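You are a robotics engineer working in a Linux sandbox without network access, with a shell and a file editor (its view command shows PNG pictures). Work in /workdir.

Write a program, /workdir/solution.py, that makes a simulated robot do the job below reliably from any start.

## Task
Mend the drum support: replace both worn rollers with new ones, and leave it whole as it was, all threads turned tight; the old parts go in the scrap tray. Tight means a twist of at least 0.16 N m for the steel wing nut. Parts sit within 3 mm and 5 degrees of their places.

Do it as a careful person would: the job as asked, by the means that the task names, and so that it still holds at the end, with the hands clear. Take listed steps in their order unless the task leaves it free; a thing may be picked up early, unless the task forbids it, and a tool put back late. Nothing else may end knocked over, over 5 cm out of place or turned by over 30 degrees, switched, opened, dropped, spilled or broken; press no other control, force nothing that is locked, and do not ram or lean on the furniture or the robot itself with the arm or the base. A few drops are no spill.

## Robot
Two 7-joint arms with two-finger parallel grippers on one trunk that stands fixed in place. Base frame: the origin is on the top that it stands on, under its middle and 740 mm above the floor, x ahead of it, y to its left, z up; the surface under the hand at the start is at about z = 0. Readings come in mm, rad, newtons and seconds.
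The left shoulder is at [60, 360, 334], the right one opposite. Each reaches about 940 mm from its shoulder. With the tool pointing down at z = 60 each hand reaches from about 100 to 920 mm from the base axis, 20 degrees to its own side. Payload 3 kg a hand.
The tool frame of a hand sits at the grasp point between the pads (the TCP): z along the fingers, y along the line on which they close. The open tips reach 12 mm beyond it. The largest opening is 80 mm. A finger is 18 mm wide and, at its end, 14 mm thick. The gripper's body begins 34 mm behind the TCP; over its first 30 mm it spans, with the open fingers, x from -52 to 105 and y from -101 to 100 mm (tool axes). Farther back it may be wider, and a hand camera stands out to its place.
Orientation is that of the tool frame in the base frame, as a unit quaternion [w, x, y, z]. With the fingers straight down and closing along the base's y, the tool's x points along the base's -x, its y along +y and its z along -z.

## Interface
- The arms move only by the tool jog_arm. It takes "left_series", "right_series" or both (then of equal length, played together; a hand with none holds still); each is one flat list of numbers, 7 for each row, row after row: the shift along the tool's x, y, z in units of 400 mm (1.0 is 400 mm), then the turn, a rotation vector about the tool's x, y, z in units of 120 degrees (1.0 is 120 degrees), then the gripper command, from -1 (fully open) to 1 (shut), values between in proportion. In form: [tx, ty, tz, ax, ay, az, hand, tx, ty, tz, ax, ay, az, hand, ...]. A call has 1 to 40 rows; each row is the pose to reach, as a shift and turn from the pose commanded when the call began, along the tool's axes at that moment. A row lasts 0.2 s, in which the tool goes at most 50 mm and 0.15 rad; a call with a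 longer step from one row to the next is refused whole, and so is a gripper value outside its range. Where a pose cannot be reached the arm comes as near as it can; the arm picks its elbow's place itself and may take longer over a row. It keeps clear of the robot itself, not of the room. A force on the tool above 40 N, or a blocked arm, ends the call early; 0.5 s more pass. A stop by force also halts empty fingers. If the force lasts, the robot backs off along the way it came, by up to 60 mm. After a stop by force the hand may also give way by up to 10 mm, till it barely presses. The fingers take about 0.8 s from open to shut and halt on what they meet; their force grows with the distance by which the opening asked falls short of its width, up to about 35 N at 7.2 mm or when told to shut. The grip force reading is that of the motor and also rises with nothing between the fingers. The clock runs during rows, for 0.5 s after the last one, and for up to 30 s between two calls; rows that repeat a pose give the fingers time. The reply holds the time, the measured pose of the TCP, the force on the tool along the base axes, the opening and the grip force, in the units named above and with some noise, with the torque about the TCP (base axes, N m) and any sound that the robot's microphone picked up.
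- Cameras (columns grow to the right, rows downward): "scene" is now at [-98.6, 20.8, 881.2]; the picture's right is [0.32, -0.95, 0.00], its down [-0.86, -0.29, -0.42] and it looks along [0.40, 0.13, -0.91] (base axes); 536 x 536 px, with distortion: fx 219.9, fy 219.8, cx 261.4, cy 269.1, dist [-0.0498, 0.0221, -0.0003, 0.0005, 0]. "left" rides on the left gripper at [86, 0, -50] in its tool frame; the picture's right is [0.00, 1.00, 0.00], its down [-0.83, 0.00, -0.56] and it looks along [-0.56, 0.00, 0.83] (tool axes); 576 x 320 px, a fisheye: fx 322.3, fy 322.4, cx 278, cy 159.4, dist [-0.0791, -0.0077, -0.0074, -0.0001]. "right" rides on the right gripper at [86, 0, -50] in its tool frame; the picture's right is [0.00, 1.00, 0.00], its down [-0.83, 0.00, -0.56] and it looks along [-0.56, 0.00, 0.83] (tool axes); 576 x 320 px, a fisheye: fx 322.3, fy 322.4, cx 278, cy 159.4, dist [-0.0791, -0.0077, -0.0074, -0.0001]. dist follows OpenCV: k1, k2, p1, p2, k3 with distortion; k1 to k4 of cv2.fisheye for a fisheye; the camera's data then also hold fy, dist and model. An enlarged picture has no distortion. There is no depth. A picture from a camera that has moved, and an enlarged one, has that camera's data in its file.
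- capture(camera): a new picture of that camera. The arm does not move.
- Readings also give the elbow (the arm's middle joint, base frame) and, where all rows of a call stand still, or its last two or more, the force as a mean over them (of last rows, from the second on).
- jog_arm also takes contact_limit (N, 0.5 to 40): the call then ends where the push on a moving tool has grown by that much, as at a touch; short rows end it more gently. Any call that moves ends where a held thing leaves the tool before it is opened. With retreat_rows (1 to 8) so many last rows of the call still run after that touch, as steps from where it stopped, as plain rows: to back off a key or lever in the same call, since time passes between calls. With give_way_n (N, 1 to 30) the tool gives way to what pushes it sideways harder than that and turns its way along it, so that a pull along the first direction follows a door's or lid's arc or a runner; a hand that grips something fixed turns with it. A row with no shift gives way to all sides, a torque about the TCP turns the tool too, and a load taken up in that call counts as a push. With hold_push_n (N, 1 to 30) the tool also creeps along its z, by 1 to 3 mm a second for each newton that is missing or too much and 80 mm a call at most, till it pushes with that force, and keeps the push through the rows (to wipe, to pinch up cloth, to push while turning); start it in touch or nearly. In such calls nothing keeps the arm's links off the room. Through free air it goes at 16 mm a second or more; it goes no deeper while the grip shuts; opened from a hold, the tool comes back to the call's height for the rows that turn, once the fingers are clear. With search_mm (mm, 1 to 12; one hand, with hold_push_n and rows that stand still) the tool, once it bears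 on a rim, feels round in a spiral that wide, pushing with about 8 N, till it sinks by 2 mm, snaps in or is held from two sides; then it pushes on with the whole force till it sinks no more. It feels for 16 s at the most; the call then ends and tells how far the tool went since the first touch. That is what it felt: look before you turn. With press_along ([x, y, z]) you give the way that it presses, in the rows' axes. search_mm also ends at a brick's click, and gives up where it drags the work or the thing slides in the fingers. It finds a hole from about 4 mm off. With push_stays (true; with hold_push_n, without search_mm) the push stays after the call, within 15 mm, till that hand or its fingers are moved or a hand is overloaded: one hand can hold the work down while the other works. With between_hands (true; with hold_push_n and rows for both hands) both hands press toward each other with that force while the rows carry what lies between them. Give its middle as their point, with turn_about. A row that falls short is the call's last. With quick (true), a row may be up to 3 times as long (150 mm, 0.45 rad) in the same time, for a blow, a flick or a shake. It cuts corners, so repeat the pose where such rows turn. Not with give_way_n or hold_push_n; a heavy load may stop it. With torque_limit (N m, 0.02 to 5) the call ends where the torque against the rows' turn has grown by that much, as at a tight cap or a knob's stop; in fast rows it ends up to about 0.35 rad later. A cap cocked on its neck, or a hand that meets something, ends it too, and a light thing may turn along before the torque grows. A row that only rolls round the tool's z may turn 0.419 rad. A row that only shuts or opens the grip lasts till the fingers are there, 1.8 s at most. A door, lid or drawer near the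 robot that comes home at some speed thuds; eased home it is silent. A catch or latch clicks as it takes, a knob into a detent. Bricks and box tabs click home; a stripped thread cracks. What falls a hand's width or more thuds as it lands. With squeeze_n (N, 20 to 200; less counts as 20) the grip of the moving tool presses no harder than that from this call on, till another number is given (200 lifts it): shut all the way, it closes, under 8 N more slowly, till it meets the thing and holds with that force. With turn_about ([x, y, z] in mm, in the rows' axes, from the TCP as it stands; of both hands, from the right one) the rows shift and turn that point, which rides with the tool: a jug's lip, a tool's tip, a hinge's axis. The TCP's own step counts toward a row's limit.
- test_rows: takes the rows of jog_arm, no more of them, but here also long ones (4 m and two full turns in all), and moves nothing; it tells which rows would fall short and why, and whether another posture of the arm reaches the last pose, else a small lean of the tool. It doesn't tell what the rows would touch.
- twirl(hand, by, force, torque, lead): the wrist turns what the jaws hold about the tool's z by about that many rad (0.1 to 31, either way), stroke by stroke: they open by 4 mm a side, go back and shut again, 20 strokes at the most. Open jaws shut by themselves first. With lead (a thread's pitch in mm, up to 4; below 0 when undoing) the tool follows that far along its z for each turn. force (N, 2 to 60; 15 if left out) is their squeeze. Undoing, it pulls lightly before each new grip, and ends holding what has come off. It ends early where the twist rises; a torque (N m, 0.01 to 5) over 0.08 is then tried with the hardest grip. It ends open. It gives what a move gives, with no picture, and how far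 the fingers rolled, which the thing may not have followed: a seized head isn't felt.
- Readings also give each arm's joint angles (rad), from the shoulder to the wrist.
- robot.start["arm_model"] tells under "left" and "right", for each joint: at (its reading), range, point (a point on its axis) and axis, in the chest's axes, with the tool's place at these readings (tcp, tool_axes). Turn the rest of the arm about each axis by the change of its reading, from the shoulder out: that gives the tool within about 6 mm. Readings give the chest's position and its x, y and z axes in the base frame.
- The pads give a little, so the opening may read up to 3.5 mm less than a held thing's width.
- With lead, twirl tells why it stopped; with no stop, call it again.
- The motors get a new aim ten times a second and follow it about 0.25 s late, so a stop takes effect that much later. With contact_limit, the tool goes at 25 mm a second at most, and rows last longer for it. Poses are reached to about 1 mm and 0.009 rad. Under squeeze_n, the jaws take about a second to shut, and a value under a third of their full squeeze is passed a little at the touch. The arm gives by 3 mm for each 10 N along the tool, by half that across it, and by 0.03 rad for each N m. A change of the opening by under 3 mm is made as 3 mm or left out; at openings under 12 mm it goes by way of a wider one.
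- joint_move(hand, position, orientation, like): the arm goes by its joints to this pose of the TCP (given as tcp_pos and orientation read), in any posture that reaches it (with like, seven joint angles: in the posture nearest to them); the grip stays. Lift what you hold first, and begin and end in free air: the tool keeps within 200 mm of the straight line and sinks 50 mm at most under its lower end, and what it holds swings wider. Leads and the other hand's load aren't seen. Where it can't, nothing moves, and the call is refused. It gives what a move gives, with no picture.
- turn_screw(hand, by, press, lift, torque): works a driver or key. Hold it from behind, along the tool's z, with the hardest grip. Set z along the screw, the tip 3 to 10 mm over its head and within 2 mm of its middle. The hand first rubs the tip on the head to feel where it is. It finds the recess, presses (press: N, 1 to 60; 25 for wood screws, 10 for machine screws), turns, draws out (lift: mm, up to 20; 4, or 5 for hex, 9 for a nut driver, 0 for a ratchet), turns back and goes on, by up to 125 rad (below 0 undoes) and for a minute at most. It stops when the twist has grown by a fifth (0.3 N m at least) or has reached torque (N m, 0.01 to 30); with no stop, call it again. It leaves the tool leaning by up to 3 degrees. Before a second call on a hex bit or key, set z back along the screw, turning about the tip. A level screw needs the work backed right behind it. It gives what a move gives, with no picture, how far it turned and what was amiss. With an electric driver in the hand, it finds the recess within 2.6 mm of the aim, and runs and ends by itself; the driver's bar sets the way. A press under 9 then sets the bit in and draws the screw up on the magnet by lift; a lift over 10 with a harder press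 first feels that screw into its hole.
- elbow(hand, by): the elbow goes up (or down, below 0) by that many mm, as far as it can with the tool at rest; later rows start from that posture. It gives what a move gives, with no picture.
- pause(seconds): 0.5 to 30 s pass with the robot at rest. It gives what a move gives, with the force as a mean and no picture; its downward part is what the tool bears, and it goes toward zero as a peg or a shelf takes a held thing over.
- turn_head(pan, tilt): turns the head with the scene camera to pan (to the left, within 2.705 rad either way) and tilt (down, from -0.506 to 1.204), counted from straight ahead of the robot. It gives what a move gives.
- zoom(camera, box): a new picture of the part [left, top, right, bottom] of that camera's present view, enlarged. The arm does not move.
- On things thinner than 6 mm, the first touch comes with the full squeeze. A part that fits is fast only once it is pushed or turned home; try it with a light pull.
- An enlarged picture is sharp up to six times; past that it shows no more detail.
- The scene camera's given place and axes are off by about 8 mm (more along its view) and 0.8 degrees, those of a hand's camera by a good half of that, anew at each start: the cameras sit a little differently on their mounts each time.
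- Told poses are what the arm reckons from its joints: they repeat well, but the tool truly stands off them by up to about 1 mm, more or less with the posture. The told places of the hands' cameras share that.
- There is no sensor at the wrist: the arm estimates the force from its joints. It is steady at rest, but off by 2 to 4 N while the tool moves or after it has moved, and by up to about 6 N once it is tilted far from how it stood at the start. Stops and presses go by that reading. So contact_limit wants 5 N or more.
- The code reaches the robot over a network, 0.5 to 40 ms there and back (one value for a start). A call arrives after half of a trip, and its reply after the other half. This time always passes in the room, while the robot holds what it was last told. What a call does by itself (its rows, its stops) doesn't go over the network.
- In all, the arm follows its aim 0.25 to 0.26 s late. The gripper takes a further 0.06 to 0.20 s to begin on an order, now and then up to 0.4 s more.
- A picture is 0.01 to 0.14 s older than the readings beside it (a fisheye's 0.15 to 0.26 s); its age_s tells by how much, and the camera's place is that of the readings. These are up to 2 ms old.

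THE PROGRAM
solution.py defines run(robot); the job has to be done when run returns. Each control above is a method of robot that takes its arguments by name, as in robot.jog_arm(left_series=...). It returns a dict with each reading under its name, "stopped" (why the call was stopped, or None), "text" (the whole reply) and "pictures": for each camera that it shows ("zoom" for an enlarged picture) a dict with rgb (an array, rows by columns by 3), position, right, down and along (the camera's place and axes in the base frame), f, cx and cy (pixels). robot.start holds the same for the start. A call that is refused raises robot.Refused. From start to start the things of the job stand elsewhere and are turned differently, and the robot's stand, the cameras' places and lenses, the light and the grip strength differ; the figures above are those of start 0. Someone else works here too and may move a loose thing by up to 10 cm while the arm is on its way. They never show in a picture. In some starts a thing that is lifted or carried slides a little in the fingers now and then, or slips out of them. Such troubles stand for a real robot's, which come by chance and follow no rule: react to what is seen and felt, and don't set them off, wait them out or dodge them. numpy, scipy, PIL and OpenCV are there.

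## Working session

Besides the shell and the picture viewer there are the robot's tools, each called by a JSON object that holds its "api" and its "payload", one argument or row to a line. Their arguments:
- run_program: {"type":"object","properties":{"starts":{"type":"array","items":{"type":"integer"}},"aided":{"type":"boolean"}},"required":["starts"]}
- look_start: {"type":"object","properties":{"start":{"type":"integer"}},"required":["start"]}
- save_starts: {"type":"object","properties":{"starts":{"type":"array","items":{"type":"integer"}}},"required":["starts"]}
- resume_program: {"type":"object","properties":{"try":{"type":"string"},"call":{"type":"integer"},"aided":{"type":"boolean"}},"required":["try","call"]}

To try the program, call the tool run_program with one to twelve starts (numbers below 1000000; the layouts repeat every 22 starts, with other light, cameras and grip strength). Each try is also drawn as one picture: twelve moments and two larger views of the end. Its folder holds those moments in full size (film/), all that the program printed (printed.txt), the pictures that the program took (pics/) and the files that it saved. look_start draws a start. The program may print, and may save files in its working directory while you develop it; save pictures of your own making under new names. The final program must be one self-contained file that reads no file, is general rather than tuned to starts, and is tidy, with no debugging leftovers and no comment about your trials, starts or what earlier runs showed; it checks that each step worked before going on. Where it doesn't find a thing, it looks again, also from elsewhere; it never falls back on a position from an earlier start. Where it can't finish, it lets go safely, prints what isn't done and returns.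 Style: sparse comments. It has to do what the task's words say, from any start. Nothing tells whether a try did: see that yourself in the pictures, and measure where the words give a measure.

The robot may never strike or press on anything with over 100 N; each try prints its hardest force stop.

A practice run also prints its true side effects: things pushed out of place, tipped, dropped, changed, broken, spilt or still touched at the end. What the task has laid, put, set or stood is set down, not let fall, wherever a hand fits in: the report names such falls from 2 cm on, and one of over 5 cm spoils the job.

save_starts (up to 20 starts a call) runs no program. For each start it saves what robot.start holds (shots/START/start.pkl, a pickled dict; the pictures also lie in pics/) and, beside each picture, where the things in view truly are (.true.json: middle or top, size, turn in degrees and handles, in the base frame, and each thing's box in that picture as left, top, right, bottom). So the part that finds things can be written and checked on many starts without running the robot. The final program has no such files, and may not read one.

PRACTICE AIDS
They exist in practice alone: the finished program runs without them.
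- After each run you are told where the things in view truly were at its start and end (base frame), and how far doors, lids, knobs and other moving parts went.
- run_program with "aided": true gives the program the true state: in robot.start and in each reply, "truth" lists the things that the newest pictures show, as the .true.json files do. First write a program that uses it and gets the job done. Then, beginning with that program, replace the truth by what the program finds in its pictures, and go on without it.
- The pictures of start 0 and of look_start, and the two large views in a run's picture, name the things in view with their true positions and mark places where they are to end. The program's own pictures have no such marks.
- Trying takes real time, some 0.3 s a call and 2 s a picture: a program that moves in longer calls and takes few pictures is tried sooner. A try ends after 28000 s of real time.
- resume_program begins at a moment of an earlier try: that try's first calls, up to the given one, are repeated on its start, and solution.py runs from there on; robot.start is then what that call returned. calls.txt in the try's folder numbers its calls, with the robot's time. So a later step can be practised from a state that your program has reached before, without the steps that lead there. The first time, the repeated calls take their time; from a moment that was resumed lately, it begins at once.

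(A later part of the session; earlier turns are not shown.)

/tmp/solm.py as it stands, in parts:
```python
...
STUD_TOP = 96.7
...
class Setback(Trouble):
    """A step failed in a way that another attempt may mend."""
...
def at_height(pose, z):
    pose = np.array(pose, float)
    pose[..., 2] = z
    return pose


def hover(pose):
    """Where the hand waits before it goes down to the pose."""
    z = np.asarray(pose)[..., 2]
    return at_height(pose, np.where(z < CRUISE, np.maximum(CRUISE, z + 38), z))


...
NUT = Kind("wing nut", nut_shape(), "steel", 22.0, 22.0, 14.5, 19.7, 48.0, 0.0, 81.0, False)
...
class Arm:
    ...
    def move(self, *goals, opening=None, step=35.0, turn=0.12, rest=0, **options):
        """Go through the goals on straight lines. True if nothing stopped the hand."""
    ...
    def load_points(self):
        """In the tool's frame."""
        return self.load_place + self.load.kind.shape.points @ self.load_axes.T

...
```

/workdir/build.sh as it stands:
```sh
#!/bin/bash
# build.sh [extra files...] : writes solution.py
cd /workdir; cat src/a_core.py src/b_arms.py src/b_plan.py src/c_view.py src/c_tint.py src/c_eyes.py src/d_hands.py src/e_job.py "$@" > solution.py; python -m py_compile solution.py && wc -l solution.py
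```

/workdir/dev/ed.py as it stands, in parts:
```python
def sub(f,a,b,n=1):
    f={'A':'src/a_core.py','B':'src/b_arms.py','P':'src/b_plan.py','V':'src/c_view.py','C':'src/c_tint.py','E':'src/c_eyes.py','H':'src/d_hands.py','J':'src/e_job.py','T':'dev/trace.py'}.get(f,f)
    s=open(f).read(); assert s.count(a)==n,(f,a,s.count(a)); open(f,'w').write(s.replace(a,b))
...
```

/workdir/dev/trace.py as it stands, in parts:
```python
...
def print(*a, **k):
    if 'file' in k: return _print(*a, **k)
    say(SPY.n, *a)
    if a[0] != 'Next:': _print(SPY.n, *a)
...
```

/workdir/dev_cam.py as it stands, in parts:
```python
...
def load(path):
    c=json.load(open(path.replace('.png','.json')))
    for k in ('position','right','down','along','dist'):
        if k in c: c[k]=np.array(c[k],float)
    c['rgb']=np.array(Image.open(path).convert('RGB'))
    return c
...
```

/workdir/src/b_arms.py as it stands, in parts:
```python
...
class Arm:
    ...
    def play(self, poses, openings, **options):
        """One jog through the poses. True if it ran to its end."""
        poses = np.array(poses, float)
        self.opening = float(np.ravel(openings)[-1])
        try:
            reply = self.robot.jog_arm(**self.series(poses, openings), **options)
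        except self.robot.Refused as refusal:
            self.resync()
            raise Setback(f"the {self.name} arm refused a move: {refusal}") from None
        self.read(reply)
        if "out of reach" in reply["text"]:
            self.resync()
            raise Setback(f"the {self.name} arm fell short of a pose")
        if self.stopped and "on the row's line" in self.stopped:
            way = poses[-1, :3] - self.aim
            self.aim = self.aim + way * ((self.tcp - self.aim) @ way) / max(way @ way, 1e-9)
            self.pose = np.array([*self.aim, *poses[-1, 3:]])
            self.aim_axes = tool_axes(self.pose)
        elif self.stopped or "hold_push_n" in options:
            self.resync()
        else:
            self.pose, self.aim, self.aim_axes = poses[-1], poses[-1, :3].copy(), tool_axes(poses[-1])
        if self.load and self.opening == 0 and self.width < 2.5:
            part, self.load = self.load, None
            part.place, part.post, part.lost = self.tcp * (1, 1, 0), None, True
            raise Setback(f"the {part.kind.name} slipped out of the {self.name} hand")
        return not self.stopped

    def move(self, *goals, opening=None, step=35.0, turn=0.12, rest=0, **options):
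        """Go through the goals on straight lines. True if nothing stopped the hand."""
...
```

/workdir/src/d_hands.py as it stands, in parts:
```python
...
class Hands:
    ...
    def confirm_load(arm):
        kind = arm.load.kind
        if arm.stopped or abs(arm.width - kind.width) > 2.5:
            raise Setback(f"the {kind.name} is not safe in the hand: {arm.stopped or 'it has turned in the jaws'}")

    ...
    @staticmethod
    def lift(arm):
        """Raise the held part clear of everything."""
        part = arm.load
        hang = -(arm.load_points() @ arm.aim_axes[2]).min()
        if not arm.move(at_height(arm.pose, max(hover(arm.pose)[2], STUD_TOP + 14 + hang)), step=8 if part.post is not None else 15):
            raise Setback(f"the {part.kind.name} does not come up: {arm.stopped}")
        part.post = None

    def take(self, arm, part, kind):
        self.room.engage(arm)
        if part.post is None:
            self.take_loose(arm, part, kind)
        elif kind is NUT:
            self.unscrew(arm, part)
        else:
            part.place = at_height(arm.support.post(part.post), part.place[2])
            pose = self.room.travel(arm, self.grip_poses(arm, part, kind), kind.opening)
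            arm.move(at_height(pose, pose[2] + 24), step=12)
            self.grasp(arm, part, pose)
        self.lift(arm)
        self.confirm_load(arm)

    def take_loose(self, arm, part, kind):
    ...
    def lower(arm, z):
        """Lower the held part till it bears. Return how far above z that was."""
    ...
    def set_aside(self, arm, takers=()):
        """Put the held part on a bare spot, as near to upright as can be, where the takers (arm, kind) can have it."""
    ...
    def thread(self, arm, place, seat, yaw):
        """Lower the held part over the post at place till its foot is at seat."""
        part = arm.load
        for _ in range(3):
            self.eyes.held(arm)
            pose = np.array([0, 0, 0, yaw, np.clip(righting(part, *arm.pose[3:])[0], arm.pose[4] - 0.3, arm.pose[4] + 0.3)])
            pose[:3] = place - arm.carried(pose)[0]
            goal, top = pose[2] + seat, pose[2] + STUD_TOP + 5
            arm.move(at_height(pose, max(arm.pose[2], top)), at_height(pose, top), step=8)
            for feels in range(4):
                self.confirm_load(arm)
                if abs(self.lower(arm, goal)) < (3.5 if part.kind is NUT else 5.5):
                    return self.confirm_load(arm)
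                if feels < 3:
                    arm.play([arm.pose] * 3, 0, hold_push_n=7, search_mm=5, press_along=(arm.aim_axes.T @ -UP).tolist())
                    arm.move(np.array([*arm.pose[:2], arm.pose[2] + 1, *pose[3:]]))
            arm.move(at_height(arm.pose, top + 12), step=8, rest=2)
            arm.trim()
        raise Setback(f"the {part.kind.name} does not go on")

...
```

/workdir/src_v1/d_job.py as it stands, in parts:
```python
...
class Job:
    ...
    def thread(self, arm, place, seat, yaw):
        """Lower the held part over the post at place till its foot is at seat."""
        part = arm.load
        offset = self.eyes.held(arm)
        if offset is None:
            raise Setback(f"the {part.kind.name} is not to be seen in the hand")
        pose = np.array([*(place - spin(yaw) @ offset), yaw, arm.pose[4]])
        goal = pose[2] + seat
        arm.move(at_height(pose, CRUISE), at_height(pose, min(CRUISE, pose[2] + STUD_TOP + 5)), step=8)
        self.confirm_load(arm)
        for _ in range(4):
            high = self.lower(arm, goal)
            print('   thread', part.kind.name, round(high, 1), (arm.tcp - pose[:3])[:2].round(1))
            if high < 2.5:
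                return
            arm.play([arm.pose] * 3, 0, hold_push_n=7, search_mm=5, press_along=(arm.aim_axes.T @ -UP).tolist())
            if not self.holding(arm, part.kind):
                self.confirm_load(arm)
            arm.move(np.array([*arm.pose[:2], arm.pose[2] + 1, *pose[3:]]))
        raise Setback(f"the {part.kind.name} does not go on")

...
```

View /workdir/runs/039_start26/film.png

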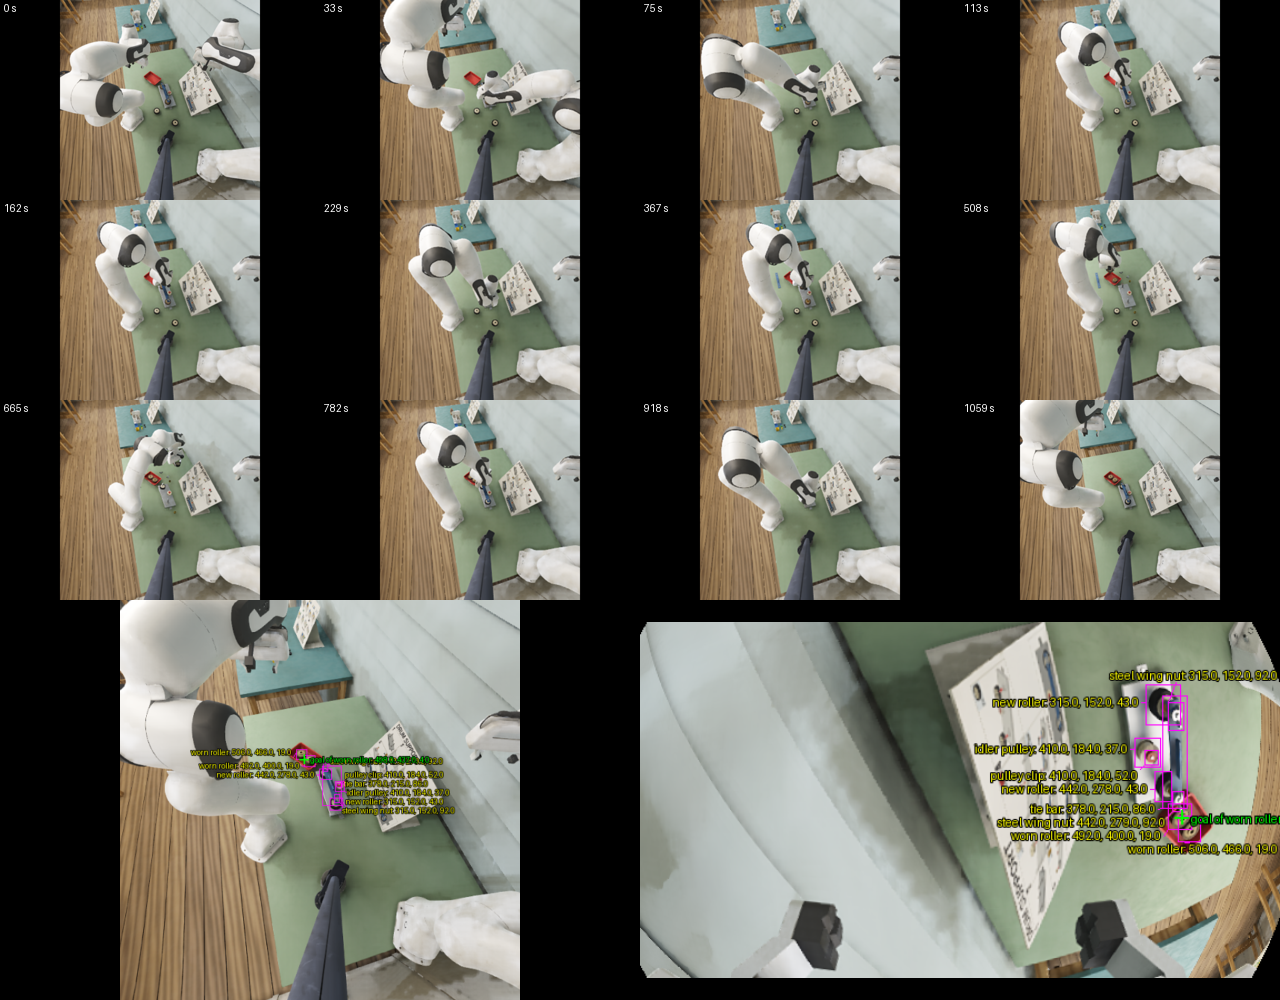

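```bash
cd /workdir && grep -n "left the tool" runs/0[2-3]*/trace.txt | grep -v DROP | grep " stop " | cut -c1-110 | head -50; ls runs/039_start26/ runs/039_start26/pics | head -30; python - <<'E'
import json
L=json.load(open('/workdir/runs/039_start26/log.json'))
print([(l['n'],l['width']) for l in L if 325<l['n']<365])
E
```

```text
runs/022_start5/trace.txt:57:  stop 253 stopped in row 12 (left hand): the held thing left the tool; the comma
runs/022_start5/trace.txt:116:  stop 445 stopped in row 7 (left hand): the held thing left the tool; the comma
runs/022_start5/trace.txt:132:  stop 512 stopped in row 5 (left hand): the held thing left the tool; the comma
runs/026_start7/trace.txt:44:  stop 240 stopped in row 7 (left hand): the held thing left the tool; the comman
runs/026_start7/trace.txt:58:  stop 272 stopped in row 6 (left hand): the held thing left the tool; the comman
runs/028_start12/trace.txt:102:  stop 399 stopped in row 7 (left hand): the held thing left the tool; the comm
runs/028_start12/trace.txt:122:  stop 453 stopped in row 8 (left hand): the held thing left the tool; the comm
runs/034_start19/trace.txt:40:  stop 219 stopped in row 5 (left hand): the held thing left the tool; the comma
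runs/035_start19/trace.txt:50:  stop 250 stopped in row 5 (left hand): the held thing left the tool; the comma
runs/038_start18/trace.txt:32:  stop 184 stopped in row 1 (left hand): the held thing left the tool; the comma
runs/039_start23/trace.txt:59:  stop 291 stopped in row 5 (left hand): the held thing left the tool; the comma
runs/039_start26/trace.txt:73:  stop 338 stopped in row 23 (left hand): the held thing left the tool; the comm
runs/039_start26/:
calls.txt
film
film.png
log.json
pics
printed.txt
solution.py
trace.txt

runs/039_start26/pics:
000_left.json
000_left.png
000_right.json
000_right.png
000_scene.json
000_scene.png
006_scene.json
006_scene.png
007_zoom.json
007_zoom.png
008_zoom.json
008_zoom.png
009_zoom.json
009_zoom.png
010_zoom.json
010_zoom.png
014_right.json
014_right.png
019_zoom.json
[(326, 73.7), (328, 73.7), (336, 56.7), (352, 79.7), (357, 79.7), (361, 79.7), (364, 79.7)]
```

```bash
cd /workdir && cat dev/ed.py && PYTHONPATH=dev python - <<'E'
from ed import *
sub(B, '''            raise Setback(f"the {part.kind.name} slipped out of the {self.name} hand")
''', '''            raise Setback(f"the {part.kind.name} slipped out of the {self.name} hand")
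        if self.load and "left the tool" in (self.stopped or ""):
            raise Setback(f"the {self.load.kind.name} is slipping out of the {self.name} hand")
''')
sub(H, '''    def lift(arm):
        """Raise the held part clear of everything."""
        part = arm.load
        hang = -(arm.load_points() @ arm.aim_axes[2]).min()
        if not arm.move(at_height(arm.pose, max(hover(arm.pose)[2], STUD_TOP + 14 + hang)), step=8 if part.post is not None else 15):
''', '''    def lift(arm, **options):
        """Raise the held part clear of everything."""
        part = arm.load
        hang = -(arm.load_points() @ arm.aim_axes[2]).min()
        clear = at_height(arm.pose, max(hover(arm.pose)[2], STUD_TOP + 14 + hang))
        if not arm.move(clear, step=8 if part.post is not None else 15, **options):
''')
sub(H, '''                        self.lift(arm)
                        self.set_aside(arm)
''', '''                        self.lift(arm, contact_limit=12)  # the jaws may have shut on a post instead
                        self.set_aside(arm)
''')
sub(H, '''                if abs(self.lower(arm, goal)) < (3.5 if part.kind is NUT else 5.5):
                    return self.confirm_load(arm)
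''', '''                high = self.lower(arm, goal)
                self.confirm_load(arm)
                if abs(high) < (3.5 if part.kind is NUT else 5.5):
                    return
''')
E
./build.sh dev/trace.py
```

```text
def sub(f,a,b,n=1):
    f={'A':'src/a_core.py','B':'src/b_arms.py','P':'src/b_plan.py','V':'src/c_view.py','C':'src/c_tint.py','E':'src/c_eyes.py','H':'src/d_hands.py','J':'src/e_job.py','T':'dev/trace.py'}.get(f,f)
    s=open(f).read(); assert s.count(a)==n,(f,a,s.count(a)); open(f,'w').write(s.replace(a,b))
def cut(f,a,z,b):
    f={'A':'src/a_core.py','B':'src/b_arms.py','P':'src/b_plan.py','V':'src/c_view.py','C':'src/c_tint.py','E':'src/c_eyes.py','H':'src/d_hands.py','J':'src/e_job.py','T':'dev/trace.py'}.get(f,f)
    s=open(f).read(); i=s.index(a); j=s.index(z,i+1) if z else len(s); open(f,'w').write(s[:i]+b+s[j:])
2202 solution.pyTraceback (most recent call last):
  File "<stdin>", line 2, in <module>
NameError: name 'B' is not defined
```

```bash
cd /workdir && PYTHONPATH=dev python - <<'E'
from ed import *
sub('B', '''            raise Setback(f"the {part.kind.name} slipped out of the {self.name} hand")
''', '''            raise Setback(f"the {part.kind.name} slipped out of the {self.name} hand")
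        if self.load and "left the tool" in (self.stopped or ""):
            raise Setback(f"the {self.load.kind.name} is slipping out of the {self.name} hand")
''')
sub('H', '''    def lift(arm):
        """Raise the held part clear of everything."""
        part = arm.load
        hang = -(arm.load_points() @ arm.aim_axes[2]).min()
        if not arm.move(at_height(arm.pose, max(hover(arm.pose)[2], STUD_TOP + 14 + hang)), step=8 if part.post is not None else 15):
''', '''    def lift(arm, **options):
        """Raise the held part clear of everything."""
        part = arm.load
        hang = -(arm.load_points() @ arm.aim_axes[2]).min()
        clear = at_height(arm.pose, max(hover(arm.pose)[2], STUD_TOP + 14 + hang))
        if not arm.move(clear, step=8 if part.post is not None else 15, **options):
''')
sub('H', '''                        self.lift(arm)
                        self.set_aside(arm)
''', '''                        self.lift(arm, contact_limit=12)  # the jaws may have shut on a post instead
                        self.set_aside(arm)
''')
sub('H', '''                if abs(self.lower(arm, goal)) < (3.5 if part.kind is NUT else 5.5):
                    return self.confirm_load(arm)
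''', '''                high = self.lower(arm, goal)
                self.confirm_load(arm)
                if abs(high) < (3.5 if part.kind is NUT else 5.5):
                    return
''')
E
./build.sh dev/trace.py
```

```text
2207 solution.py
```

{"api": "run_program", "payload": {
  "starts": [26,28,29,30,31,32],
  "aided": true
}}

```text
start 26: the program ran to its end; ended at 1228 s after 707 calls; force stops 0; side effects: none; picture: runs/040_start26/film.png
truly, at the start (base frame, mm): new roller middle [189.0, 201.0, 15.0], turned 37.0 degrees; spacer sleeve middle [442.0, 279.0, 67.0], turned -135.0 degrees; new roller middle [172.0, 4.0, 15.0], turned -77.0 degrees; spacer sleeve middle [315.0, 152.0, 67.0], turned -135.0 degrees; tie bar middle [378.0, 216.0, 86.0], turned -135.0 degrees; idler pulley middle [410.0, 184.0, 37.0], turned -135.0 degrees; steel wing nut middle [442.0, 279.0, 92.0], turned -135.0 degrees; steel wing nut middle [315.0, 152.0, 92.0], turned -135.0 degrees; pulley clip middle [410.0, 184.0, 52.0], turned -135.0 degrees; worn roller middle [442.0, 279.0, 43.0], turned -135.0 degrees; worn roller middle [315.0, 152.0, 43.0], turned -135.0 degrees; drum scrap top [498.0, 437.0, 4.0], turned -102.0 degrees; drum support leaflet middle [530.0, -35.0, 133.0], turned -139.0 degrees; scrap tray middle [498.0, 437.0, 18.0], turned -102.0 degrees
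truly, at the end (base frame, mm): new roller middle [315.0, 152.0, 43.0], turned 36.0 degrees; spacer sleeve middle [442.0, 279.0, 67.0], turned 143.0 degrees; new roller middle [442.0, 279.0, 43.0], turned -73.0 degrees; tie bar middle [378.0, 215.0, 86.0], turned -135.0 degrees; idler pulley middle [410.0, 184.0, 37.0], turned -135.0 degrees; steel wing nut middle [442.0, 279.0, 92.0], turned -136.0 degrees; steel wing nut middle [315.0, 152.0, 92.0], turned -136.0 degrees; pulley clip middle [410.0, 184.0, 52.0], turned -135.0 degrees; worn roller middle [494.0, 401.0, 19.0], turned -103.0 degrees; worn roller middle [506.0, 465.0, 19.0], turned 27.0 degrees; drum scrap top [499.0, 436.0, 4.0], turned -102.0 degrees
313 Setback: the new roller slipped out of the left hand
401 Setback: the sleeve slipped out of the left hand
436 Setback: the sleeve slipped out of the left hand
494 Setback: the tie bar slipped out of the left hand
703 The drum support is mended.

start 28: the program ran to its end; ended at 960 s after 553 calls; force stops 0; side effects: none; picture: runs/040_start28/film.png
truly, at the start (base frame, mm): new roller middle [264.0, 42.0, 15.0], turned 163.0 degrees; spacer sleeve middle [442.0, 279.0, 67.0], turned -135.0 degrees; new roller middle [215.0, 218.0, 15.0], turned -165.0 degrees; spacer sleeve middle [315.0, 152.0, 67.0], turned -135.0 degrees; tie bar middle [378.0, 216.0, 86.0], turned -135.0 degrees; idler pulley middle [410.0, 184.0, 37.0], turned -135.0 degrees; steel wing nut middle [442.0, 279.0, 92.0], turned -135.0 degrees; steel wing nut middle [315.0, 152.0, 92.0], turned -135.0 degrees; pulley clip middle [410.0, 184.0, 52.0], turned -135.0 degrees; worn roller middle [442.0, 279.0, 43.0], turned -135.0 degrees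; worn roller middle [315.0, 152.0, 43.0], turned -135.0 degrees; drum scrap top [504.0, 491.0, 4.0], turned -138.0 degrees; drum support leaflet middle [674.0, 110.0, 133.0], turned -129.0 degrees; scrap tray middle [504.0, 491.0, 18.0], turned -138.0 degrees
truly, at the end (base frame, mm): new roller middle [441.0, 279.0, 43.0], turned 162.0 degrees; spacer sleeve middle [442.0, 279.0, 67.0], turned 22.0 degrees; new roller middle [314.0, 151.0, 43.0], turned -166.0 degrees; spacer sleeve middle [315.0, 152.0, 67.0], turned -129.0 degrees; tie bar middle [379.0, 215.0, 86.0], turned -135.0 degrees; idler pulley middle [410.0, 184.0, 37.0], turned -135.0 degrees; steel wing nut middle [442.0, 279.0, 92.0], turned 44.0 degrees; steel wing nut middle [315.0, 152.0, 92.0], turned -137.0 degrees; pulley clip middle [410.0, 184.0, 52.0], turned -135.0 degrees; worn roller middle [530.0, 513.0, 19.0], turned -87.0 degrees; worn roller middle [481.0, 469.0, 19.0], turned -38.0 degrees; drum scrap top [504.0, 491.0, 4.0], turned -138.0 degrees
550 The drum support is mended.

start 29: the program ran to its end; ended at 937 s after 546 calls; force stops 0; side effects: none; picture: runs/040_start29/film.png
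truly, at the start (base frame, mm): new roller middle [185.0, -38.0, 15.0], turned -175.0 degrees; spacer sleeve middle [407.0, 244.0, 67.0], turned -135.0 degrees; new roller middle [133.0, 59.0, 15.0], turned 107.0 degrees; spacer sleeve middle [279.0, 117.0, 67.0], turned -135.0 degrees; tie bar middle [343.0, 180.0, 86.0], turned -135.0 degrees; idler pulley middle [375.0, 148.0, 37.0], turned -135.0 degrees; steel wing nut middle [407.0, 244.0, 92.0], turned -135.0 degrees; steel wing nut middle [279.0, 117.0, 92.0], turned -135.0 degrees; pulley clip middle [375.0, 148.0, 52.0], turned -135.0 degrees; worn roller middle [407.0, 244.0, 43.0], turned -135.0 degrees; worn roller middle [279.0, 117.0, 43.0], turned -135.0 degrees; drum scrap top [595.0, 331.0, 4.0], turned -133.0 degrees; drum support leaflet middle [601.0, 19.0, 133.0], turned -123.0 degrees; scrap tray middle [595.0, 331.0, 18.0], turned -133.0 degrees
truly, at the end (base frame, mm): new roller middle [407.0, 244.0, 43.0], turned -176.0 degrees; spacer sleeve middle [407.0, 244.0, 67.0], turned 163.0 degrees; new roller middle [280.0, 117.0, 43.0], turned 107.0 degrees; spacer sleeve middle [279.0, 117.0, 67.0], turned -136.0 degrees; tie bar middle [343.0, 181.0, 86.0], turned -135.0 degrees; idler pulley middle [375.0, 148.0, 37.0], turned -135.0 degrees; steel wing nut middle [407.0, 244.0, 92.0], turned -136.0 degrees; steel wing nut middle [279.0, 117.0, 92.0], turned -136.0 degrees; pulley clip middle [375.0, 148.0, 52.0], turned -135.0 degrees; worn roller middle [571.0, 304.0, 19.0], turned -155.0 degrees; worn roller middle [616.0, 352.0, 19.0], turned -47.0 degrees; drum scrap top [596.0, 331.0, 4.0], turned -133.0 degrees
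544 The drum support is mended.

start 30: the program ran to its end; ended at 1464 s after 880 calls; force stops 0; side effects: none; picture: runs/040_start30/film.png
truly, at the start (base frame, mm): new roller middle [166.0, -109.0, 15.0], turned 11.0 degrees; spacer sleeve middle [407.0, 244.0, 67.0], turned -135.0 degrees; new roller middle [144.0, 132.0, 15.0], turned -132.0 degrees; spacer sleeve middle [279.0, 117.0, 67.0], turned -135.0 degrees; tie bar middle [343.0, 180.0, 86.0], turned -135.0 degrees; idler pulley middle [375.0, 148.0, 37.0], turned -135.0 degrees; steel wing nut middle [407.0, 244.0, 92.0], turned -135.0 degrees; steel wing nut middle [279.0, 117.0, 92.0], turned -135.0 degrees; pulley clip middle [375.0, 148.0, 52.0], turned -135.0 degrees; worn roller middle [407.0, 244.0, 43.0], turned -135.0 degrees; worn roller middle [279.0, 117.0, 43.0], turned -135.0 degrees; drum scrap top [533.0, 409.0, 4.0], turned -170.0 degrees; drum support leaflet middle [519.0, -18.0, 133.0], turned -152.0 degrees; scrap tray middle [533.0, 409.0, 18.0], turned -170.0 degrees
truly, at the end (base frame, mm): new roller middle [407.0, 243.0, 43.0], turned 11.0 degrees; new roller middle [279.0, 116.0, 43.0], turned -133.0 degrees; spacer sleeve middle [280.0, 117.0, 67.0], turned -84.0 degrees; tie bar middle [343.0, 181.0, 86.0], turned -135.0 degrees; idler pulley middle [375.0, 148.0, 37.0], turned -135.0 degrees; steel wing nut middle [407.0, 244.0, 92.0], turned 44.0 degrees; steel wing nut middle [279.0, 117.0, 92.0], turned -160.0 degrees; pulley clip middle [375.0, 148.0, 52.0], turned -135.0 degrees; worn roller middle [499.0, 404.0, 19.0], turned -27.0 degrees; worn roller middle [562.0, 415.0, 19.0], turned -59.0 degrees; drum scrap top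 [533.0, 409.0, 4.0], turned -170.0 degrees
878 The drum support is mended.

start 31: the program ran to its end; ended at 1601 s after 898 calls; force stops 0; side effects: none; picture: runs/040_start31/film.png
truly, at the start (base frame, mm): new roller middle [161.0, 80.0, 15.0], turned -93.0 degrees; spacer sleeve middle [407.0, 244.0, 67.0], turned -135.0 degrees; new roller middle [137.0, -27.0, 15.0], turned -41.0 degrees; spacer sleeve middle [279.0, 117.0, 67.0], turned -135.0 degrees; tie bar middle [343.0, 180.0, 86.0], turned -135.0 degrees; idler pulley middle [375.0, 148.0, 37.0], turned -135.0 degrees; steel wing nut middle [407.0, 244.0, 92.0], turned -135.0 degrees; steel wing nut middle [279.0, 117.0, 92.0], turned -135.0 degrees; pulley clip middle [375.0, 148.0, 52.0], turned -135.0 degrees; worn roller middle [407.0, 244.0, 43.0], turned -135.0 degrees; worn roller middle [279.0, 117.0, 43.0], turned -135.0 degrees; drum scrap top [423.0, 441.0, 4.0], turned -114.0 degrees; drum support leaflet middle [580.0, 63.0, 133.0], turned -122.0 degrees; scrap tray middle [423.0, 441.0, 18.0], turned -114.0 degrees
truly, at the end (base frame, mm): new roller middle [279.0, 116.0, 43.0], turned -93.0 degrees; spacer sleeve middle [407.0, 244.0, 67.0], turned -164.0 degrees; new roller middle [407.0, 244.0, 43.0], turned -40.0 degrees; spacer sleeve middle [280.0, 117.0, 67.0], turned -150.0 degrees; tie bar middle [343.0, 180.0, 86.0], turned -135.0 degrees; idler pulley middle [375.0, 148.0, 37.0], turned -135.0 degrees; steel wing nut middle [407.0, 244.0, 92.0], turned 44.0 degrees; steel wing nut middle [279.0, 117.0, 92.0], turned -137.0 degrees; pulley clip middle [375.0, 148.0, 52.0], turned -135.0 degrees; worn roller middle [437.0, 473.0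, 19.0], turned 48.0 degrees; worn roller middle [409.0, 413.0, 19.0], turned 25.0 degrees; drum scrap top [423.0, 441.0, 4.0], turned -114.0 degrees
111 Setback: the wing nut slipped out of the left hand
297 Setback: the sleeve slipped out of the left hand
403 Setback: the new roller is not where it was
430 Setback: the new roller is not where it was
465 Setback: the new roller is not where it was
488 Setback: the new roller is not where it was
681 Setback: the wing nut slipped out of the left hand
711 Setback: the wing nut slipped out of the left hand
896 The drum support is mended.

start 32: the program ran to its end; ended at 929 s after 548 calls; force stops 0; side effects: none; picture: runs/040_start32/film.png
truly, at the start (base frame, mm): new roller middle [376.0, 27.0, 15.0], turned 106.0 degrees; spacer sleeve middle [407.0, 244.0, 67.0], turned -135.0 degrees; new roller middle [103.0, 143.0, 15.0], turned -107.0 degrees; spacer sleeve middle [279.0, 117.0, 67.0], turned -135.0 degrees; tie bar middle [343.0, 180.0, 86.0], turned -135.0 degrees; idler pulley middle [375.0, 148.0, 37.0], turned -135.0 degrees; steel wing nut middle [407.0, 244.0, 92.0], turned -135.0 degrees; steel wing nut middle [279.0, 117.0, 92.0], turned -135.0 degrees; pulley clip middle [375.0, 148.0, 52.0], turned -135.0 degrees; worn roller middle [407.0, 244.0, 43.0], turned -135.0 degrees; worn roller middle [279.0, 117.0, 43.0], turned -135.0 degrees; drum scrap top [438.0, 424.0, 4.0], turned -135.0 degrees; drum support leaflet middle [611.0, -7.0, 133.0], turned -127.0 degrees; scrap tray middle [438.0, 424.0, 18.0], turned -135.0 degrees
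truly, at the end (base frame, mm): new roller middle [406.0, 244.0, 43.0], turned 106.0 degrees; spacer sleeve middle [406.0, 245.0, 67.0], turned -178.0 degrees; new roller middle [279.0, 116.0, 43.0], turned -107.0 degrees; spacer sleeve middle [280.0, 117.0, 67.0], turned -165.0 degrees; tie bar middle [343.0, 181.0, 86.0], turned -135.0 degrees; idler pulley middle [375.0, 148.0, 37.0], turned -135.0 degrees; steel wing nut middle [407.0, 244.0, 92.0], turned -136.0 degrees; steel wing nut middle [279.0, 117.0, 92.0], turned -137.0 degrees; pulley clip middle [375.0, 148.0, 52.0], turned -135.0 degrees; worn roller middle [462.0, 448.0, 19.0], turned -85.0 degrees; worn roller middle [416.0, 403.0, 19.0], turned -128.0 degrees; drum scrap top [438.0, 424.0, 4.0], turned -135.0 degrees
545 The drum support is mended.
```

```bash
cd /workdir && python dev/rep.py 040
```

```text
== runs/040_start26 {'cal': 0.72, 'tray': 0.58, 'spot': 0.54, 'held': 0.49, 'whole': 0.6} 
    stop 313 stopped in row 4 (left hand): the held thing left the tool; the commanded pose is now the measured one
    SOUND 313 heard: thud
    313 Setback: the new roller slipped out of the left hand
    313 Next: find the new roller
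    inspect 336 True [215.1, 47.6, 15.0] tilt 0 err [0.1, -1.4, 0.0] true tilt 0 post None
    stop 401 stopped in row 5 (left hand): the held thing left the tool; the commanded pose is now the measured one
    401 Setback: the sleeve slipped out of the left hand
    402 Next: find the sleeve
    inspect 426 True [508.4, 223.5, 9.9] tilt 90 err [0.4, -1.5, -0.1] true tilt 90 post None
    426 Next: stand the sleeve on the table
    stop 436 stopped in row 9 (left hand): the held thing left the tool; the commanded pose is now the measured one
    SOUND 436 heard: thud
    436 Setback: the sleeve slipped out of the left hand
    436 Next: find the sleeve
    inspect 458 True [244.1, -18.5, 9.0] tilt 0 err [0.1, -1.5, 0.0] true tilt 0 post None
    lower 476 21.5
    stop 494 stopped in row 6 (left hand): the held thing left the tool; the commanded pose is now the measured one
    494 Setback: the tie bar slipped out of the left hand
    494 Next: find the tie bar
    inspect 517 True [386.5, 445.7, -5.9] tilt 179 err [0.5, -0.3, -15.9] true tilt 0 post None
    517 Next: stand the tie bar on the table
    inspect 538 True [386.4, 445.5, 10.0] tilt 0 err [0.4, -0.5, 0.0] true tilt 0 post None
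== runs/040_start28 {'cal': 0.71, 'tray': 0.56, 'spot': 0.53, 'held': 0.44, 'whole': 0.56} 
== runs/040_start29 {'cal': 0.71, 'tray': 0.55, 'spot': 0.52, 'held': 0.45, 'whole': 0.57} 
    lower 118 3.1
== runs/040_start30 {'cal': 0.7, 'tray': 0.56, 'spot': 0.5, 'held': 0.44, 'whole': 0.5} 
    lower 247 18.1
    250 Next: find the worn roller
    inspect 269 True [536.9, 208.9, 33.0] tilt 0 err [-0.1, 0.9, 0.0] true tilt 0 post None
    269 Next: stand the worn roller on the table
    lower 286 18.1
    289 Next: find the worn roller
    inspect 308 True [536.5, 208.3, 33.0] tilt 0 err [0.5, 0.3, 0.0] true tilt 0 post None
    308 Next: stand the worn roller on the table
    lower 325 17.2
    328 Next: find the worn roller
    inspect 347 True [536.2, 208.6, 33.0] tilt 0 err [0.2, 0.6, 0.0] true tilt 0 post None
    347 Next: stand the worn roller on the table
    lower 364 17.8
    367 Next: find the worn roller
    inspect 387 True [537.1, 208.2, 33.0] tilt 0 err [0.1, 0.2, 0.0] true tilt 0 post None
    387 Next: stand the worn roller on the table
    lower 404 17.5
    407 Next: find the worn roller
    inspect 428 True [536.8, 208.6, 33.0] tilt 0 err [0.8, 0.6, 0.0] true tilt 0 post None
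    428 Next: stand the worn roller on the table
    lower 445 18.2
    448 Next: find the worn roller
    inspect 467 True [536.4, 207.8, 33.0] tilt 0 err [0.4, 0.8, 0.0] true tilt 0 post None
    467 Next: stand the worn roller on the table
    lower 484 17.9
    487 Next: find the worn roller
    inspect 507 True [525.4, 208.6, 27.6] tilt 46 err [0.4, 0.6, 0.6] true tilt 46 post None
    507 Next: stand the worn roller on the table
    inspect 533 True [759.8, 288.3, 15.0] tilt 0 err [0.8, 0.3, 0.0] true tilt 0 post None
    lower 547 17.3
    550 Next: find the worn roller
    inspect 568 True [525.8, 209.3, 27.1] tilt 45 err [0.8, 1.3, 0.1] true tilt 45 post None
    568 Next: stand the worn roller on the table
    inspect 595 True [727.7, 416.4, 15.0] tilt 0 err [0.7, 0.4, 0.0] true tilt 0 post None
    lower 809 5.4
== runs/040_start31 {'cal': 0.71, 'tray': 0.66, 'spot': 0.54, 'held': 0.45, 'whole': 0.57} 
    stop 111 stopped in row 4 (left hand): the held thing left the tool; the commanded pose is now the measured one
    111 Setback: the wing nut slipped out of the left hand
    111 Next: find the wing nut
    inspect 132 False [405.3, 244.2, 11.0] tilt 0 err [-1.7, 0.2, -90.0] true tilt 0 post None
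    inspect 144 False [405.3, 244.2, 11.0] tilt 0 err [-1.7, 0.2, -90.0] true tilt 0 post None
    inspect 154 False [405.3, 244.2, 11.0] tilt 0 err [-1.7, 0.2, -90.0] true tilt 0 post None
    inspect 173 False [405.3, 244.2, 11.0] tilt 0 err [-1.7, 0.2, -90.0] true tilt 0 post None
    inspect 183 True [406.0, 243.1, 100.8] tilt 0 err [-1.0, -0.9, -0.2] true tilt 0 post 0
    stop 297 stopped in row 11 (left hand): the held thing left the tool; the commanded pose is now the measured one
    SOUND 297 heard: thud
    297 Setback: the sleeve slipped out of the left hand
    297 Next: find the sleeve
    inspect 316 True [502.1, 331.8, 9.0] tilt 0 err [-0.9, -0.2, 0.0] true tilt 0 post None
    spot 403 False 0.76 0.11 [136.1, -31.3, 15.0] tilt 0 err [-0.9, -4.3, 0.0] true tilt 0
    403 Setback: the new roller is not where it was
    403 Next: find the new roller
    inspect 424 True [136.0, -27.0, 15.0] tilt 0 err [-1.0, 0.0, 0.0] true tilt 0 post None
    spot 430 False 0.73 0.08 [136.1, -26.7, 15.0] tilt 0 err [-0.9, 0.3, 0.0] true tilt 0
    430 Setback: the new roller is not where it was
    431 Next: find the new roller
    inspect 451 False [136.1, -26.7, 15.0] tilt 0 err [-0.9, 0.3, 0.0] true tilt 0 post None
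    inspect 461 True [136.2, -26.9, 15.0] tilt 0 err [-0.8, 0.1, 0.0] true tilt 0 post None
    spot 465 False 0.75 0.06 [136.2, -26.9, 15.0] tilt 0 err [-0.8, 0.1, 0.0] true tilt 0
    465 Setback: the new roller is not where it was
    465 Next: find the new roller
    inspect 485 True [136.0, -27.0, 15.0] tilt 0 err [-1.0, 0.0, 0.0] true tilt 0 post None
    spot 488 False 0.74 0.01 [136.0, -27.0, 15.0] tilt 0 err [-1.0, 0.0, 0.0] true tilt 0
    488 Setback: the new roller is not where it was
    488 Next: find the new roller
    inspect 510 True [136.0, -27.0, 15.0] tilt 0 err [-1.0, -0.0, 0.0] true tilt 0 post None
    lower 526 51.7
    stop 681 stopped in row 4 (left hand): the held thing left the tool; the commanded pose is now the measured one
    681 Setback: the wing nut slipped out of the left hand
    682 Next: find the wing nut
    inspect 701 True [562.0, 414.1, 11.0] tilt 0 err [-1.0, 0.1, -0.0] true tilt 0 post None
    stop 711 stopped in row 8 (left hand): the held thing left the tool; the commanded pose is now the measured one
    711 Setback: the wing nut slipped out of the left hand
    712 Next: find the wing nut
    inspect 731 True [513.1, 411.2, 9.0] tilt 128 err [-0.9, 0.2, 1.0] true tilt 127 post None
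    731 Next: stand the wing nut on the table
    inspect 758 True [211.2, -35.2, 10.3] tilt 90 err [-0.8, -0.2, 0.3] true tilt 90 post None
    758 Next: stand the wing nut on the table
    lower 773 3.1
    inspect 787 True [209.7, -40.6, 10.8] tilt 90 err [-0.3, 0.4, 0.8] true tilt 90 post None
    787 Next: stand the wing nut on the table
    lower 802 8.7
    inspect 815 True [214.7, -32.6, 11.0] tilt 0 err [-0.3, 0.4, -0.0] true tilt 0 post None
== runs/040_start32 {'cal': 0.67, 'tray': 0.67, 'spot': 0.55, 'held': 0.46, 'whole': 0.55} 
```

```bash
cd /workdir && sed -n 1,75p runs/040_start30/trace.txt | cut -c1-150; python - <<'E'
import json
L=json.load(open('/workdir/runs/040_start30/log.json'))
for l in L:
    if 160<l['n']<300 or 590<l['n']<760:
        print(l['n'],[ (t['name'][:6],t['centre']) for t in l['truth'] or [] if 'sleeve' in t['name']], [round(x) for x in l['tcp']] if l['tcp'] else None)
E
```

```text
  locate blue 0.89 [334.0, 199.0] 226
  locate red 0.92 [523.0, 427.0] 10
  locate -table 0.89 [474.0, 83.0] 208
  locate black 0.72 [161.0, -92.0] 0
  locate black 0.7 [136.0, 150.0] 0
  locate blue 0.93 [337.0, 198.0] 223
  locate red 0.97 [520.0, 427.0] 10
  locate -table 0.94 [472.0, 80.0] 208
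  locate black 1.0 [159.0, -94.0] 0
  locate black 0.95 [137.0, 149.0] 0
  locate blue 0.86 [346.0, 179.0] 223
  locate blue 0.94 [347.0, 178.0] 223
  locate red 0.97 [531.0, 404.0] 9
  locate -table 0.93 [493.0, 64.0] 206
  locate black 1.0 [166.0, -113.0] 0
  locate black 0.95 [145.0, 131.0] 0
  calibrate 29 [342.9, 180.8, 0.0] [1.5, 0.1, -0.7] [-0.27, -0.33, -0.07] 0.71
  nut yaws [-0.1, 0.1]
  locate blue 0.93 [343.0, 180.0] 223
  locate red 0.97 [526.0, 406.0] 9
  locate -table 0.93 [478.0, 61.0] 207
  locate black 1.0 [163.0, -110.0] 0
  locate black 0.95 [142.0, 133.0] 0
  calibrate 46 [343.3, 181.1, 0.0] [3.0, 0.7, -9.0] [-0.16, 0.22, -0.05] 0.7
  nut yaws [0.0, -0.0]
  tray 50 True 0.64 [533.4, 409.9] 9.8
50 Next: take off the wing nut
  closed 55 left [406.87, 244.81, 95.5, 1.18, 0.0] 19.5
  lower 115 0.4
118 Next: take off the wing nut
  closed 124 left [279.72, 117.4, 95.5, -1.96, 0.0] 19.5
  lower 187 0.1
190 Next: take off the tie bar
  closed 196 left [343.3, 181.11, 95.0, -2.36, 0.0] 5.9
  lower 202 -0.2
205 Next: take off the sleeve
  closed 211 left [406.87, 244.81, 73.0, -2.38, 0.0] 20.3
  lower 217 -0.6
220 Next: take off the sleeve
  closed 225 left [279.72, 117.4, 73.0, -1.07, 0.0] 18.7
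  lower 231 -0.6
234 Next: take off the worn roller
  closed 239 left [408.78, 244.25, 51.0, -0.29, 0.66] 57.3
  lower 247 18.1
250 Next: find the worn roller
  examine 259 3 [525.0, 197.0, 20.0] credit 1.29 [537.0, 209.0, 32.0] tilt 1
  examine 259 3 [525.0, 235.0, 20.0] credit 1.3 [537.0, 209.0, 32.0] tilt 1
  examine 259 1 [477.0, 480.0, 20.0] credit 0.14 [460.0, 492.0, 21.0] tilt 32
  examine 259 2 [380.0, 137.0, 49.0] credit 0.07 [401.0, 130.0, 62.0] tilt 75
  examine 259 1 [611.0, 485.0, 20.0] credit 0.05 [590.0, 462.0, 24.0] tilt 35
  examine 259 1 [568.0, 496.0, 20.0] credit -0.0 [567.0, 479.0, 7.0] tilt 34
  examine 269 3 [537.0, 209.0, 32.0] credit 1.83 [537.0, 209.0, 33.0] tilt 0
  inspect 269 True [536.9, 208.9, 33.0] tilt 0 err [-0.1, 0.9, 0.0] true tilt 0 post None
269 Next: stand the worn roller on the table
  spot 273 True 0.68 0.97 [537.0, 208.6, 33.0] tilt 0 err [-0.0, 0.6, 0.0] true tilt 0
  spot 275 True 0.66 0.98 [536.8, 208.8, 33.0] tilt 0 err [-0.2, 0.8, 0.0] true tilt 0
  closed 278 left [536.8, 208.81, 41.0, -0.94, 0.0] 56.6
  lower 286 18.1
289 Next: find the worn roller
  examine 299 3 [536.0, 192.0, 20.0] credit 1.31 [537.0, 208.0, 32.0] tilt 0
  examine 299 3 [568.0, 208.0, 20.0] credit 1.31 [537.0, 208.0, 32.0] tilt 0
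  examine 299 3 [499.0, 208.0, 20.0] credit 0.49 [530.0, 210.0, 22.0] tilt 8
  examine 299 1 [477.0, 480.0, 20.0] credit 0.11 [461.0, 493.0, 21.0] tilt 31
  examine 299 2 [373.0, 137.0, 49.0] credit 0.03 [354.0, 116.0, 39.0] tilt 72
  examine 299 1 [611.0, 485.0, 20.0] credit 0.02 [596.0, 457.0, 30.0] tilt 36
  examine 308 3 [537.0, 208.0, 32.0] credit 1.84 [537.0, 208.0, 33.0] tilt 0
  inspect 308 True [536.5, 208.3, 33.0] tilt 0 err [0.5, 0.3, 0.0] true tilt 0 post None
308 Next: stand the worn roller on the table
  spot 312 True 0.68 0.98 [536.8, 208.5, 33.0] tilt 0 err [0.8, 0.5, 0.0] true tilt 0
  spot 314 True 0.66 0.97 [536.6, 208.7, 33.0] tilt 0 err [0.6, 0.7, 0.0] true tilt 0
  closed 317 left [536.56, 208.72, 41.0, -0.94, 0.0] 56.6
  lower 325 17.2
328 Next: find the worn roller
  examine 338 3 [536.0, 192.0, 20.0] credit 1.31 [536.0, 208.0, 32.0] tilt 0
  examine 338 3 [568.0, 208.0, 20.0] credit 1.31 [536.0, 208.0, 32.0] tilt 0
185 [('spacer', [279.0, 117.0, 67.0])] [152, 0, 135]
200 [('spacer', [407.0, 244.0, 67.0])] [408, 528, 135]
215 [('spacer', [536.0, 207.0, 129.0]), ('spacer', [279.0, 117.0, 67.0])] [536, 208, 134]
229 [('spacer', [537.0, 207.0, 9.0]), ('spacer', [648.0, 288.0, 129.0])] [648, 288, 135]
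243 [] [538, 209, 135]
253 [('spacer', [649.0, 288.0, 9.0])] [508, 172, 200]
256 [('spacer', [649.0, 288.0, 9.0])] [532, 253, 200]
259 [('spacer', [649.0, 288.0, 9.0])] [579, 196, 199]
262 [('spacer', [649.0, 288.0, 9.0])] [538, 209, 135]
265 [('spacer', [649.0, 288.0, 9.0])] [537, 209, 135]
269 [('spacer', [649.0, 288.0, 9.0])] [537, 209, 135]
273 [('spacer', [649.0, 288.0, 9.0])] [537, 209, 135]
275 [('spacer', [649.0, 288.0, 9.0])] [537, 208, 80]
282 [('spacer', [539.0, 208.0, 9.0]), ('spacer', [649.0, 288.0, 9.0])] [536, 208, 135]
292 [('spacer', [649.0, 288.0, 9.0])] [514, 248, 200]
295 [('spacer', [649.0, 288.0, 9.0])] [579, 196, 200]
299 [('spacer', [649.0, 288.0, 9.0])] [508, 173, 200]
591 [('spacer', [545.0, 210.0, 9.0]), ('spacer', [649.0, 288.0, 9.0])] [728, 416, 135]
595 [('spacer', [545.0, 210.0, 9.0]), ('spacer', [649.0, 288.0, 9.0])] [728, 416, 135]
599 [('spacer', [545.0, 210.0, 9.0]), ('spacer', [649.0, 288.0, 9.0])] [759, 288, 135]
601 [('spacer', [545.0, 210.0, 9.0]), ('spacer', [649.0, 288.0, 9.0])] [759, 288, 62]
608 [('spacer', [545.0, 210.0, 9.0]), ('spacer', [649.0, 288.0, 9.0])] [499, 404, 136]
609 [('spacer', [545.0, 210.0, 9.0]), ('spacer', [649.0, 288.0, 9.0])] [499, 404, 136]
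617 [('spacer', [545.0, 210.0, 9.0]), ('spacer', [649.0, 288.0, 9.0])] [728, 416, 134]
619 [('spacer', [545.0, 210.0, 9.0]), ('spacer', [649.0, 288.0, 9.0])] [728, 417, 62]
626 [('spacer', [649.0, 288.0, 9.0])] [563, 416, 135]
627 [('spacer', [649.0, 288.0, 9.0])] [563, 416, 135]
635 [('spacer', [649.0, 288.0, 9.0])] [163, -112, 135]
637 [('spacer', [649.0, 288.0, 9.0])] [166, -110, 62]
645 [('spacer', [649.0, 288.0, 9.0])] [406, 243, 136]
655 [('spacer', [649.0, 288.0, 9.0])] [141, 131, 134]
657 [('spacer', [649.0, 288.0, 9.0])] [143, 132, 62]
665 [('spacer', [649.0, 288.0, 9.0])] [279, 116, 135]
674 [('spacer', [545.0, 210.0, 9.0]), ('spacer', [649.0, 288.0, 9.0])] [536, 208, 135]
676 [('spacer', [545.0, 210.0, 9.0]), ('spacer', [649.0, 288.0, 9.0])] [546, 210, 50]
683 [('spacer', [407.0, 244.0, 129.0]), ('spacer', [649.0, 288.0, 9.0])] [407, 244, 134]
693 [('spacer', [649.0, 288.0, 9.0])] [648, 288, 134]
695 [('spacer', [649.0, 288.0, 9.0])] [650, 289, 50]
702 [('spacer', [280.0, 118.0, 129.0])] [280, 118, 135]
711 [('spacer', [280.0, 117.0, 67.0])] [408, 528, 135]
713 [('spacer', [280.0, 117.0, 67.0])] [408, 528, 52]
721 [('spacer', [280.0, 117.0, 67.0])] [343, 180, 134]
729 [('spacer', [280.0, 117.0, 67.0])] [552, 272, 135]
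731 [('spacer', [280.0, 117.0, 67.0])] [553, 274, 54]
739 [('spacer', [407.0, 244.0, 67.0]), ('spacer', [280.0, 117.0, 67.0])] [407, 245, 135]
```

```bash
cd /workdir && cat mont.py; ls runs/040_start31/pics | grep png | awk -F_ '$1>395 && $1<525' | tr '\n' ' '; ls runs/040_start30/pics | grep png | awk -F_ '$1>200 && $1<300' | tr '\n' ' '
```

```text
import sys
from PIL import Image
out=sys.argv[1]; nc=int(sys.argv[2]); sc=float(sys.argv[3]); fs=sys.argv[4:]
ims=[Image.open(f).convert('RGB') for f in fs]
ims=[im.resize((int(im.width*sc),int(im.height*sc)),Image.LANCZOS) for im in ims]
w=max(i.width for i in ims);h=max(i.height for i in ims)
W=Image.new('RGB',(w*nc,h*((len(ims)+nc-1)//nc)))
for i,im in enumerate(ims): W.paste(im,((i%nc)*w,(i//nc)*h))
W.save(out)
400_left.png 410_zoom.png 412_zoom.png 420_left.png 421_zoom.png 430_zoom.png 432_zoom.png 440_left.png 441_zoom.png 449_zoom.png 454_left.png 458_left.png 461_left.png 464_zoom.png 467_zoom.png 471_zoom.png 476_zoom.png 478_zoom.png 482_left.png 486_left.png 489_left.png 492_zoom.png 496_zoom.png 499_zoom.png 502_zoom.png 506_zoom.png 510_zoom.png 514_zoom.png 517_left.png 520_left.png 523_left.png 220_left.png 237_left.png 253_left.png 268_left.png 283_left.png 294_left.png 297_left.png 
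```

```bash
cd /workdir && cat dev/lg2.py; sed -n 16,34p src/c_tint.py; python - <<'E'
import json,glob,os
L=json.load(open('/workdir/runs/040_start31/log.json'))
P=sorted(p for p in glob.glob('/workdir/runs/040_start31/pics/*.png') if '/000_' not in p)
print(len(L),len(P))
for l,p in zip(L,P):
    if 395<l['n']<525: print(l['n'],os.path.basename(p),l['arm'],[round(x) for x in l['tcp']] if l['tcp'] else None)
E
```

```text
import json,glob,sys,numpy as np
def entries(run):
    L=json.load(open(f'{run}/log.json'))
    P=[p for p in sorted(glob.glob(f'{run}/pics/*.png'),key=lambda p:int(p.split('/')[-1].split('_')[0])) if not p.split('/')[-1].startswith('000_')]
    for l,p in zip(L,P): l['png']=p
    return L
def pic(run,n): return [l for l in entries(run) if l['n']==n][0]
if __name__=='__main__':
    print(' '.join(pic(sys.argv[1],int(n))['png'] for n in sys.argv[2:]))


def table_colour(rgb, share=0.02):
    """The chroma of the green table top, if it fills that share of the picture."""
    colours = chroma(rgb).reshape(-1, 3)
    green = ((colours > (-0.4, -9, 3.5)) & (colours < (-0.02, -0.1, 9))).all(1)
    return np.median(colours[green], 0) if green.mean() > share else None


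def tint(view, name):
    """From 0 to 1, how much each pixel has that tint; with a leading minus, how much it lacks it."""
    if name not in view.cache:
        if name[0] == "-":
            view.cache[name] = 1 - tint(view, name[1:])
        else:
            colours, (low, high) = chroma(view.rgb) - view.table, np.transpose(TINTS[name])
            margin = (np.minimum(colours - low, high - colours) / (0.05, 0.06, 0.2)).min(-1)
            view.cache[name] = np.clip(0.5 + margin, 0, 1).astype(np.float32)
    return view.cache[name]
145 145
403 449_zoom.png left [138, -33, 135]
407 454_left.png left [148, 11, 200]
411 458_left.png left [158, -70, 200]
414 461_left.png left [181, -26, 200]
417 464_zoom.png left [135, -27, 135]
420 467_zoom.png left [136, -27, 135]
424 471_zoom.png left [136, -27, 135]
428 476_zoom.png left [137, -28, 135]
430 478_zoom.png left [138, -28, 62]
434 482_left.png left [102, 2, 200]
438 486_left.png left [181, -22, 200]
441 489_left.png left [141, -72, 200]
444 492_zoom.png left [136, -26, 135]
448 496_zoom.png left [136, -26, 135]
451 499_zoom.png left [136, -27, 135]
454 502_zoom.png left [136, -27, 135]
457 506_zoom.png left [137, -27, 135]
461 510_zoom.png left [136, -27, 135]
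465 514_zoom.png left [138, -29, 135]
468 517_left.png left [102, 2, 200]
471 520_left.png left [180, -22, 200]
474 523_left.png left [141, -71, 200]
478 527_zoom.png left [136, -27, 136]
482 532_zoom.png left [136, -27, 135]
485 535_zoom.png left [136, -27, 135]
488 538_zoom.png left [137, -29, 135]
491 541_left.png left [102, 1, 200]
494 544_left.png left [181, -22, 200]
498 548_left.png left [141, -72, 200]
502 552_zoom.png left [136, -26, 135]
507 557_zoom.png left [137, -26, 135]
510 560_zoom.png left [136, -26, 135]
513 564_zoom.png left [137, -29, 135]
515 566_zoom.png left [137, -28, 62]
522 573_zoom.png left [407, 243, 134]
```

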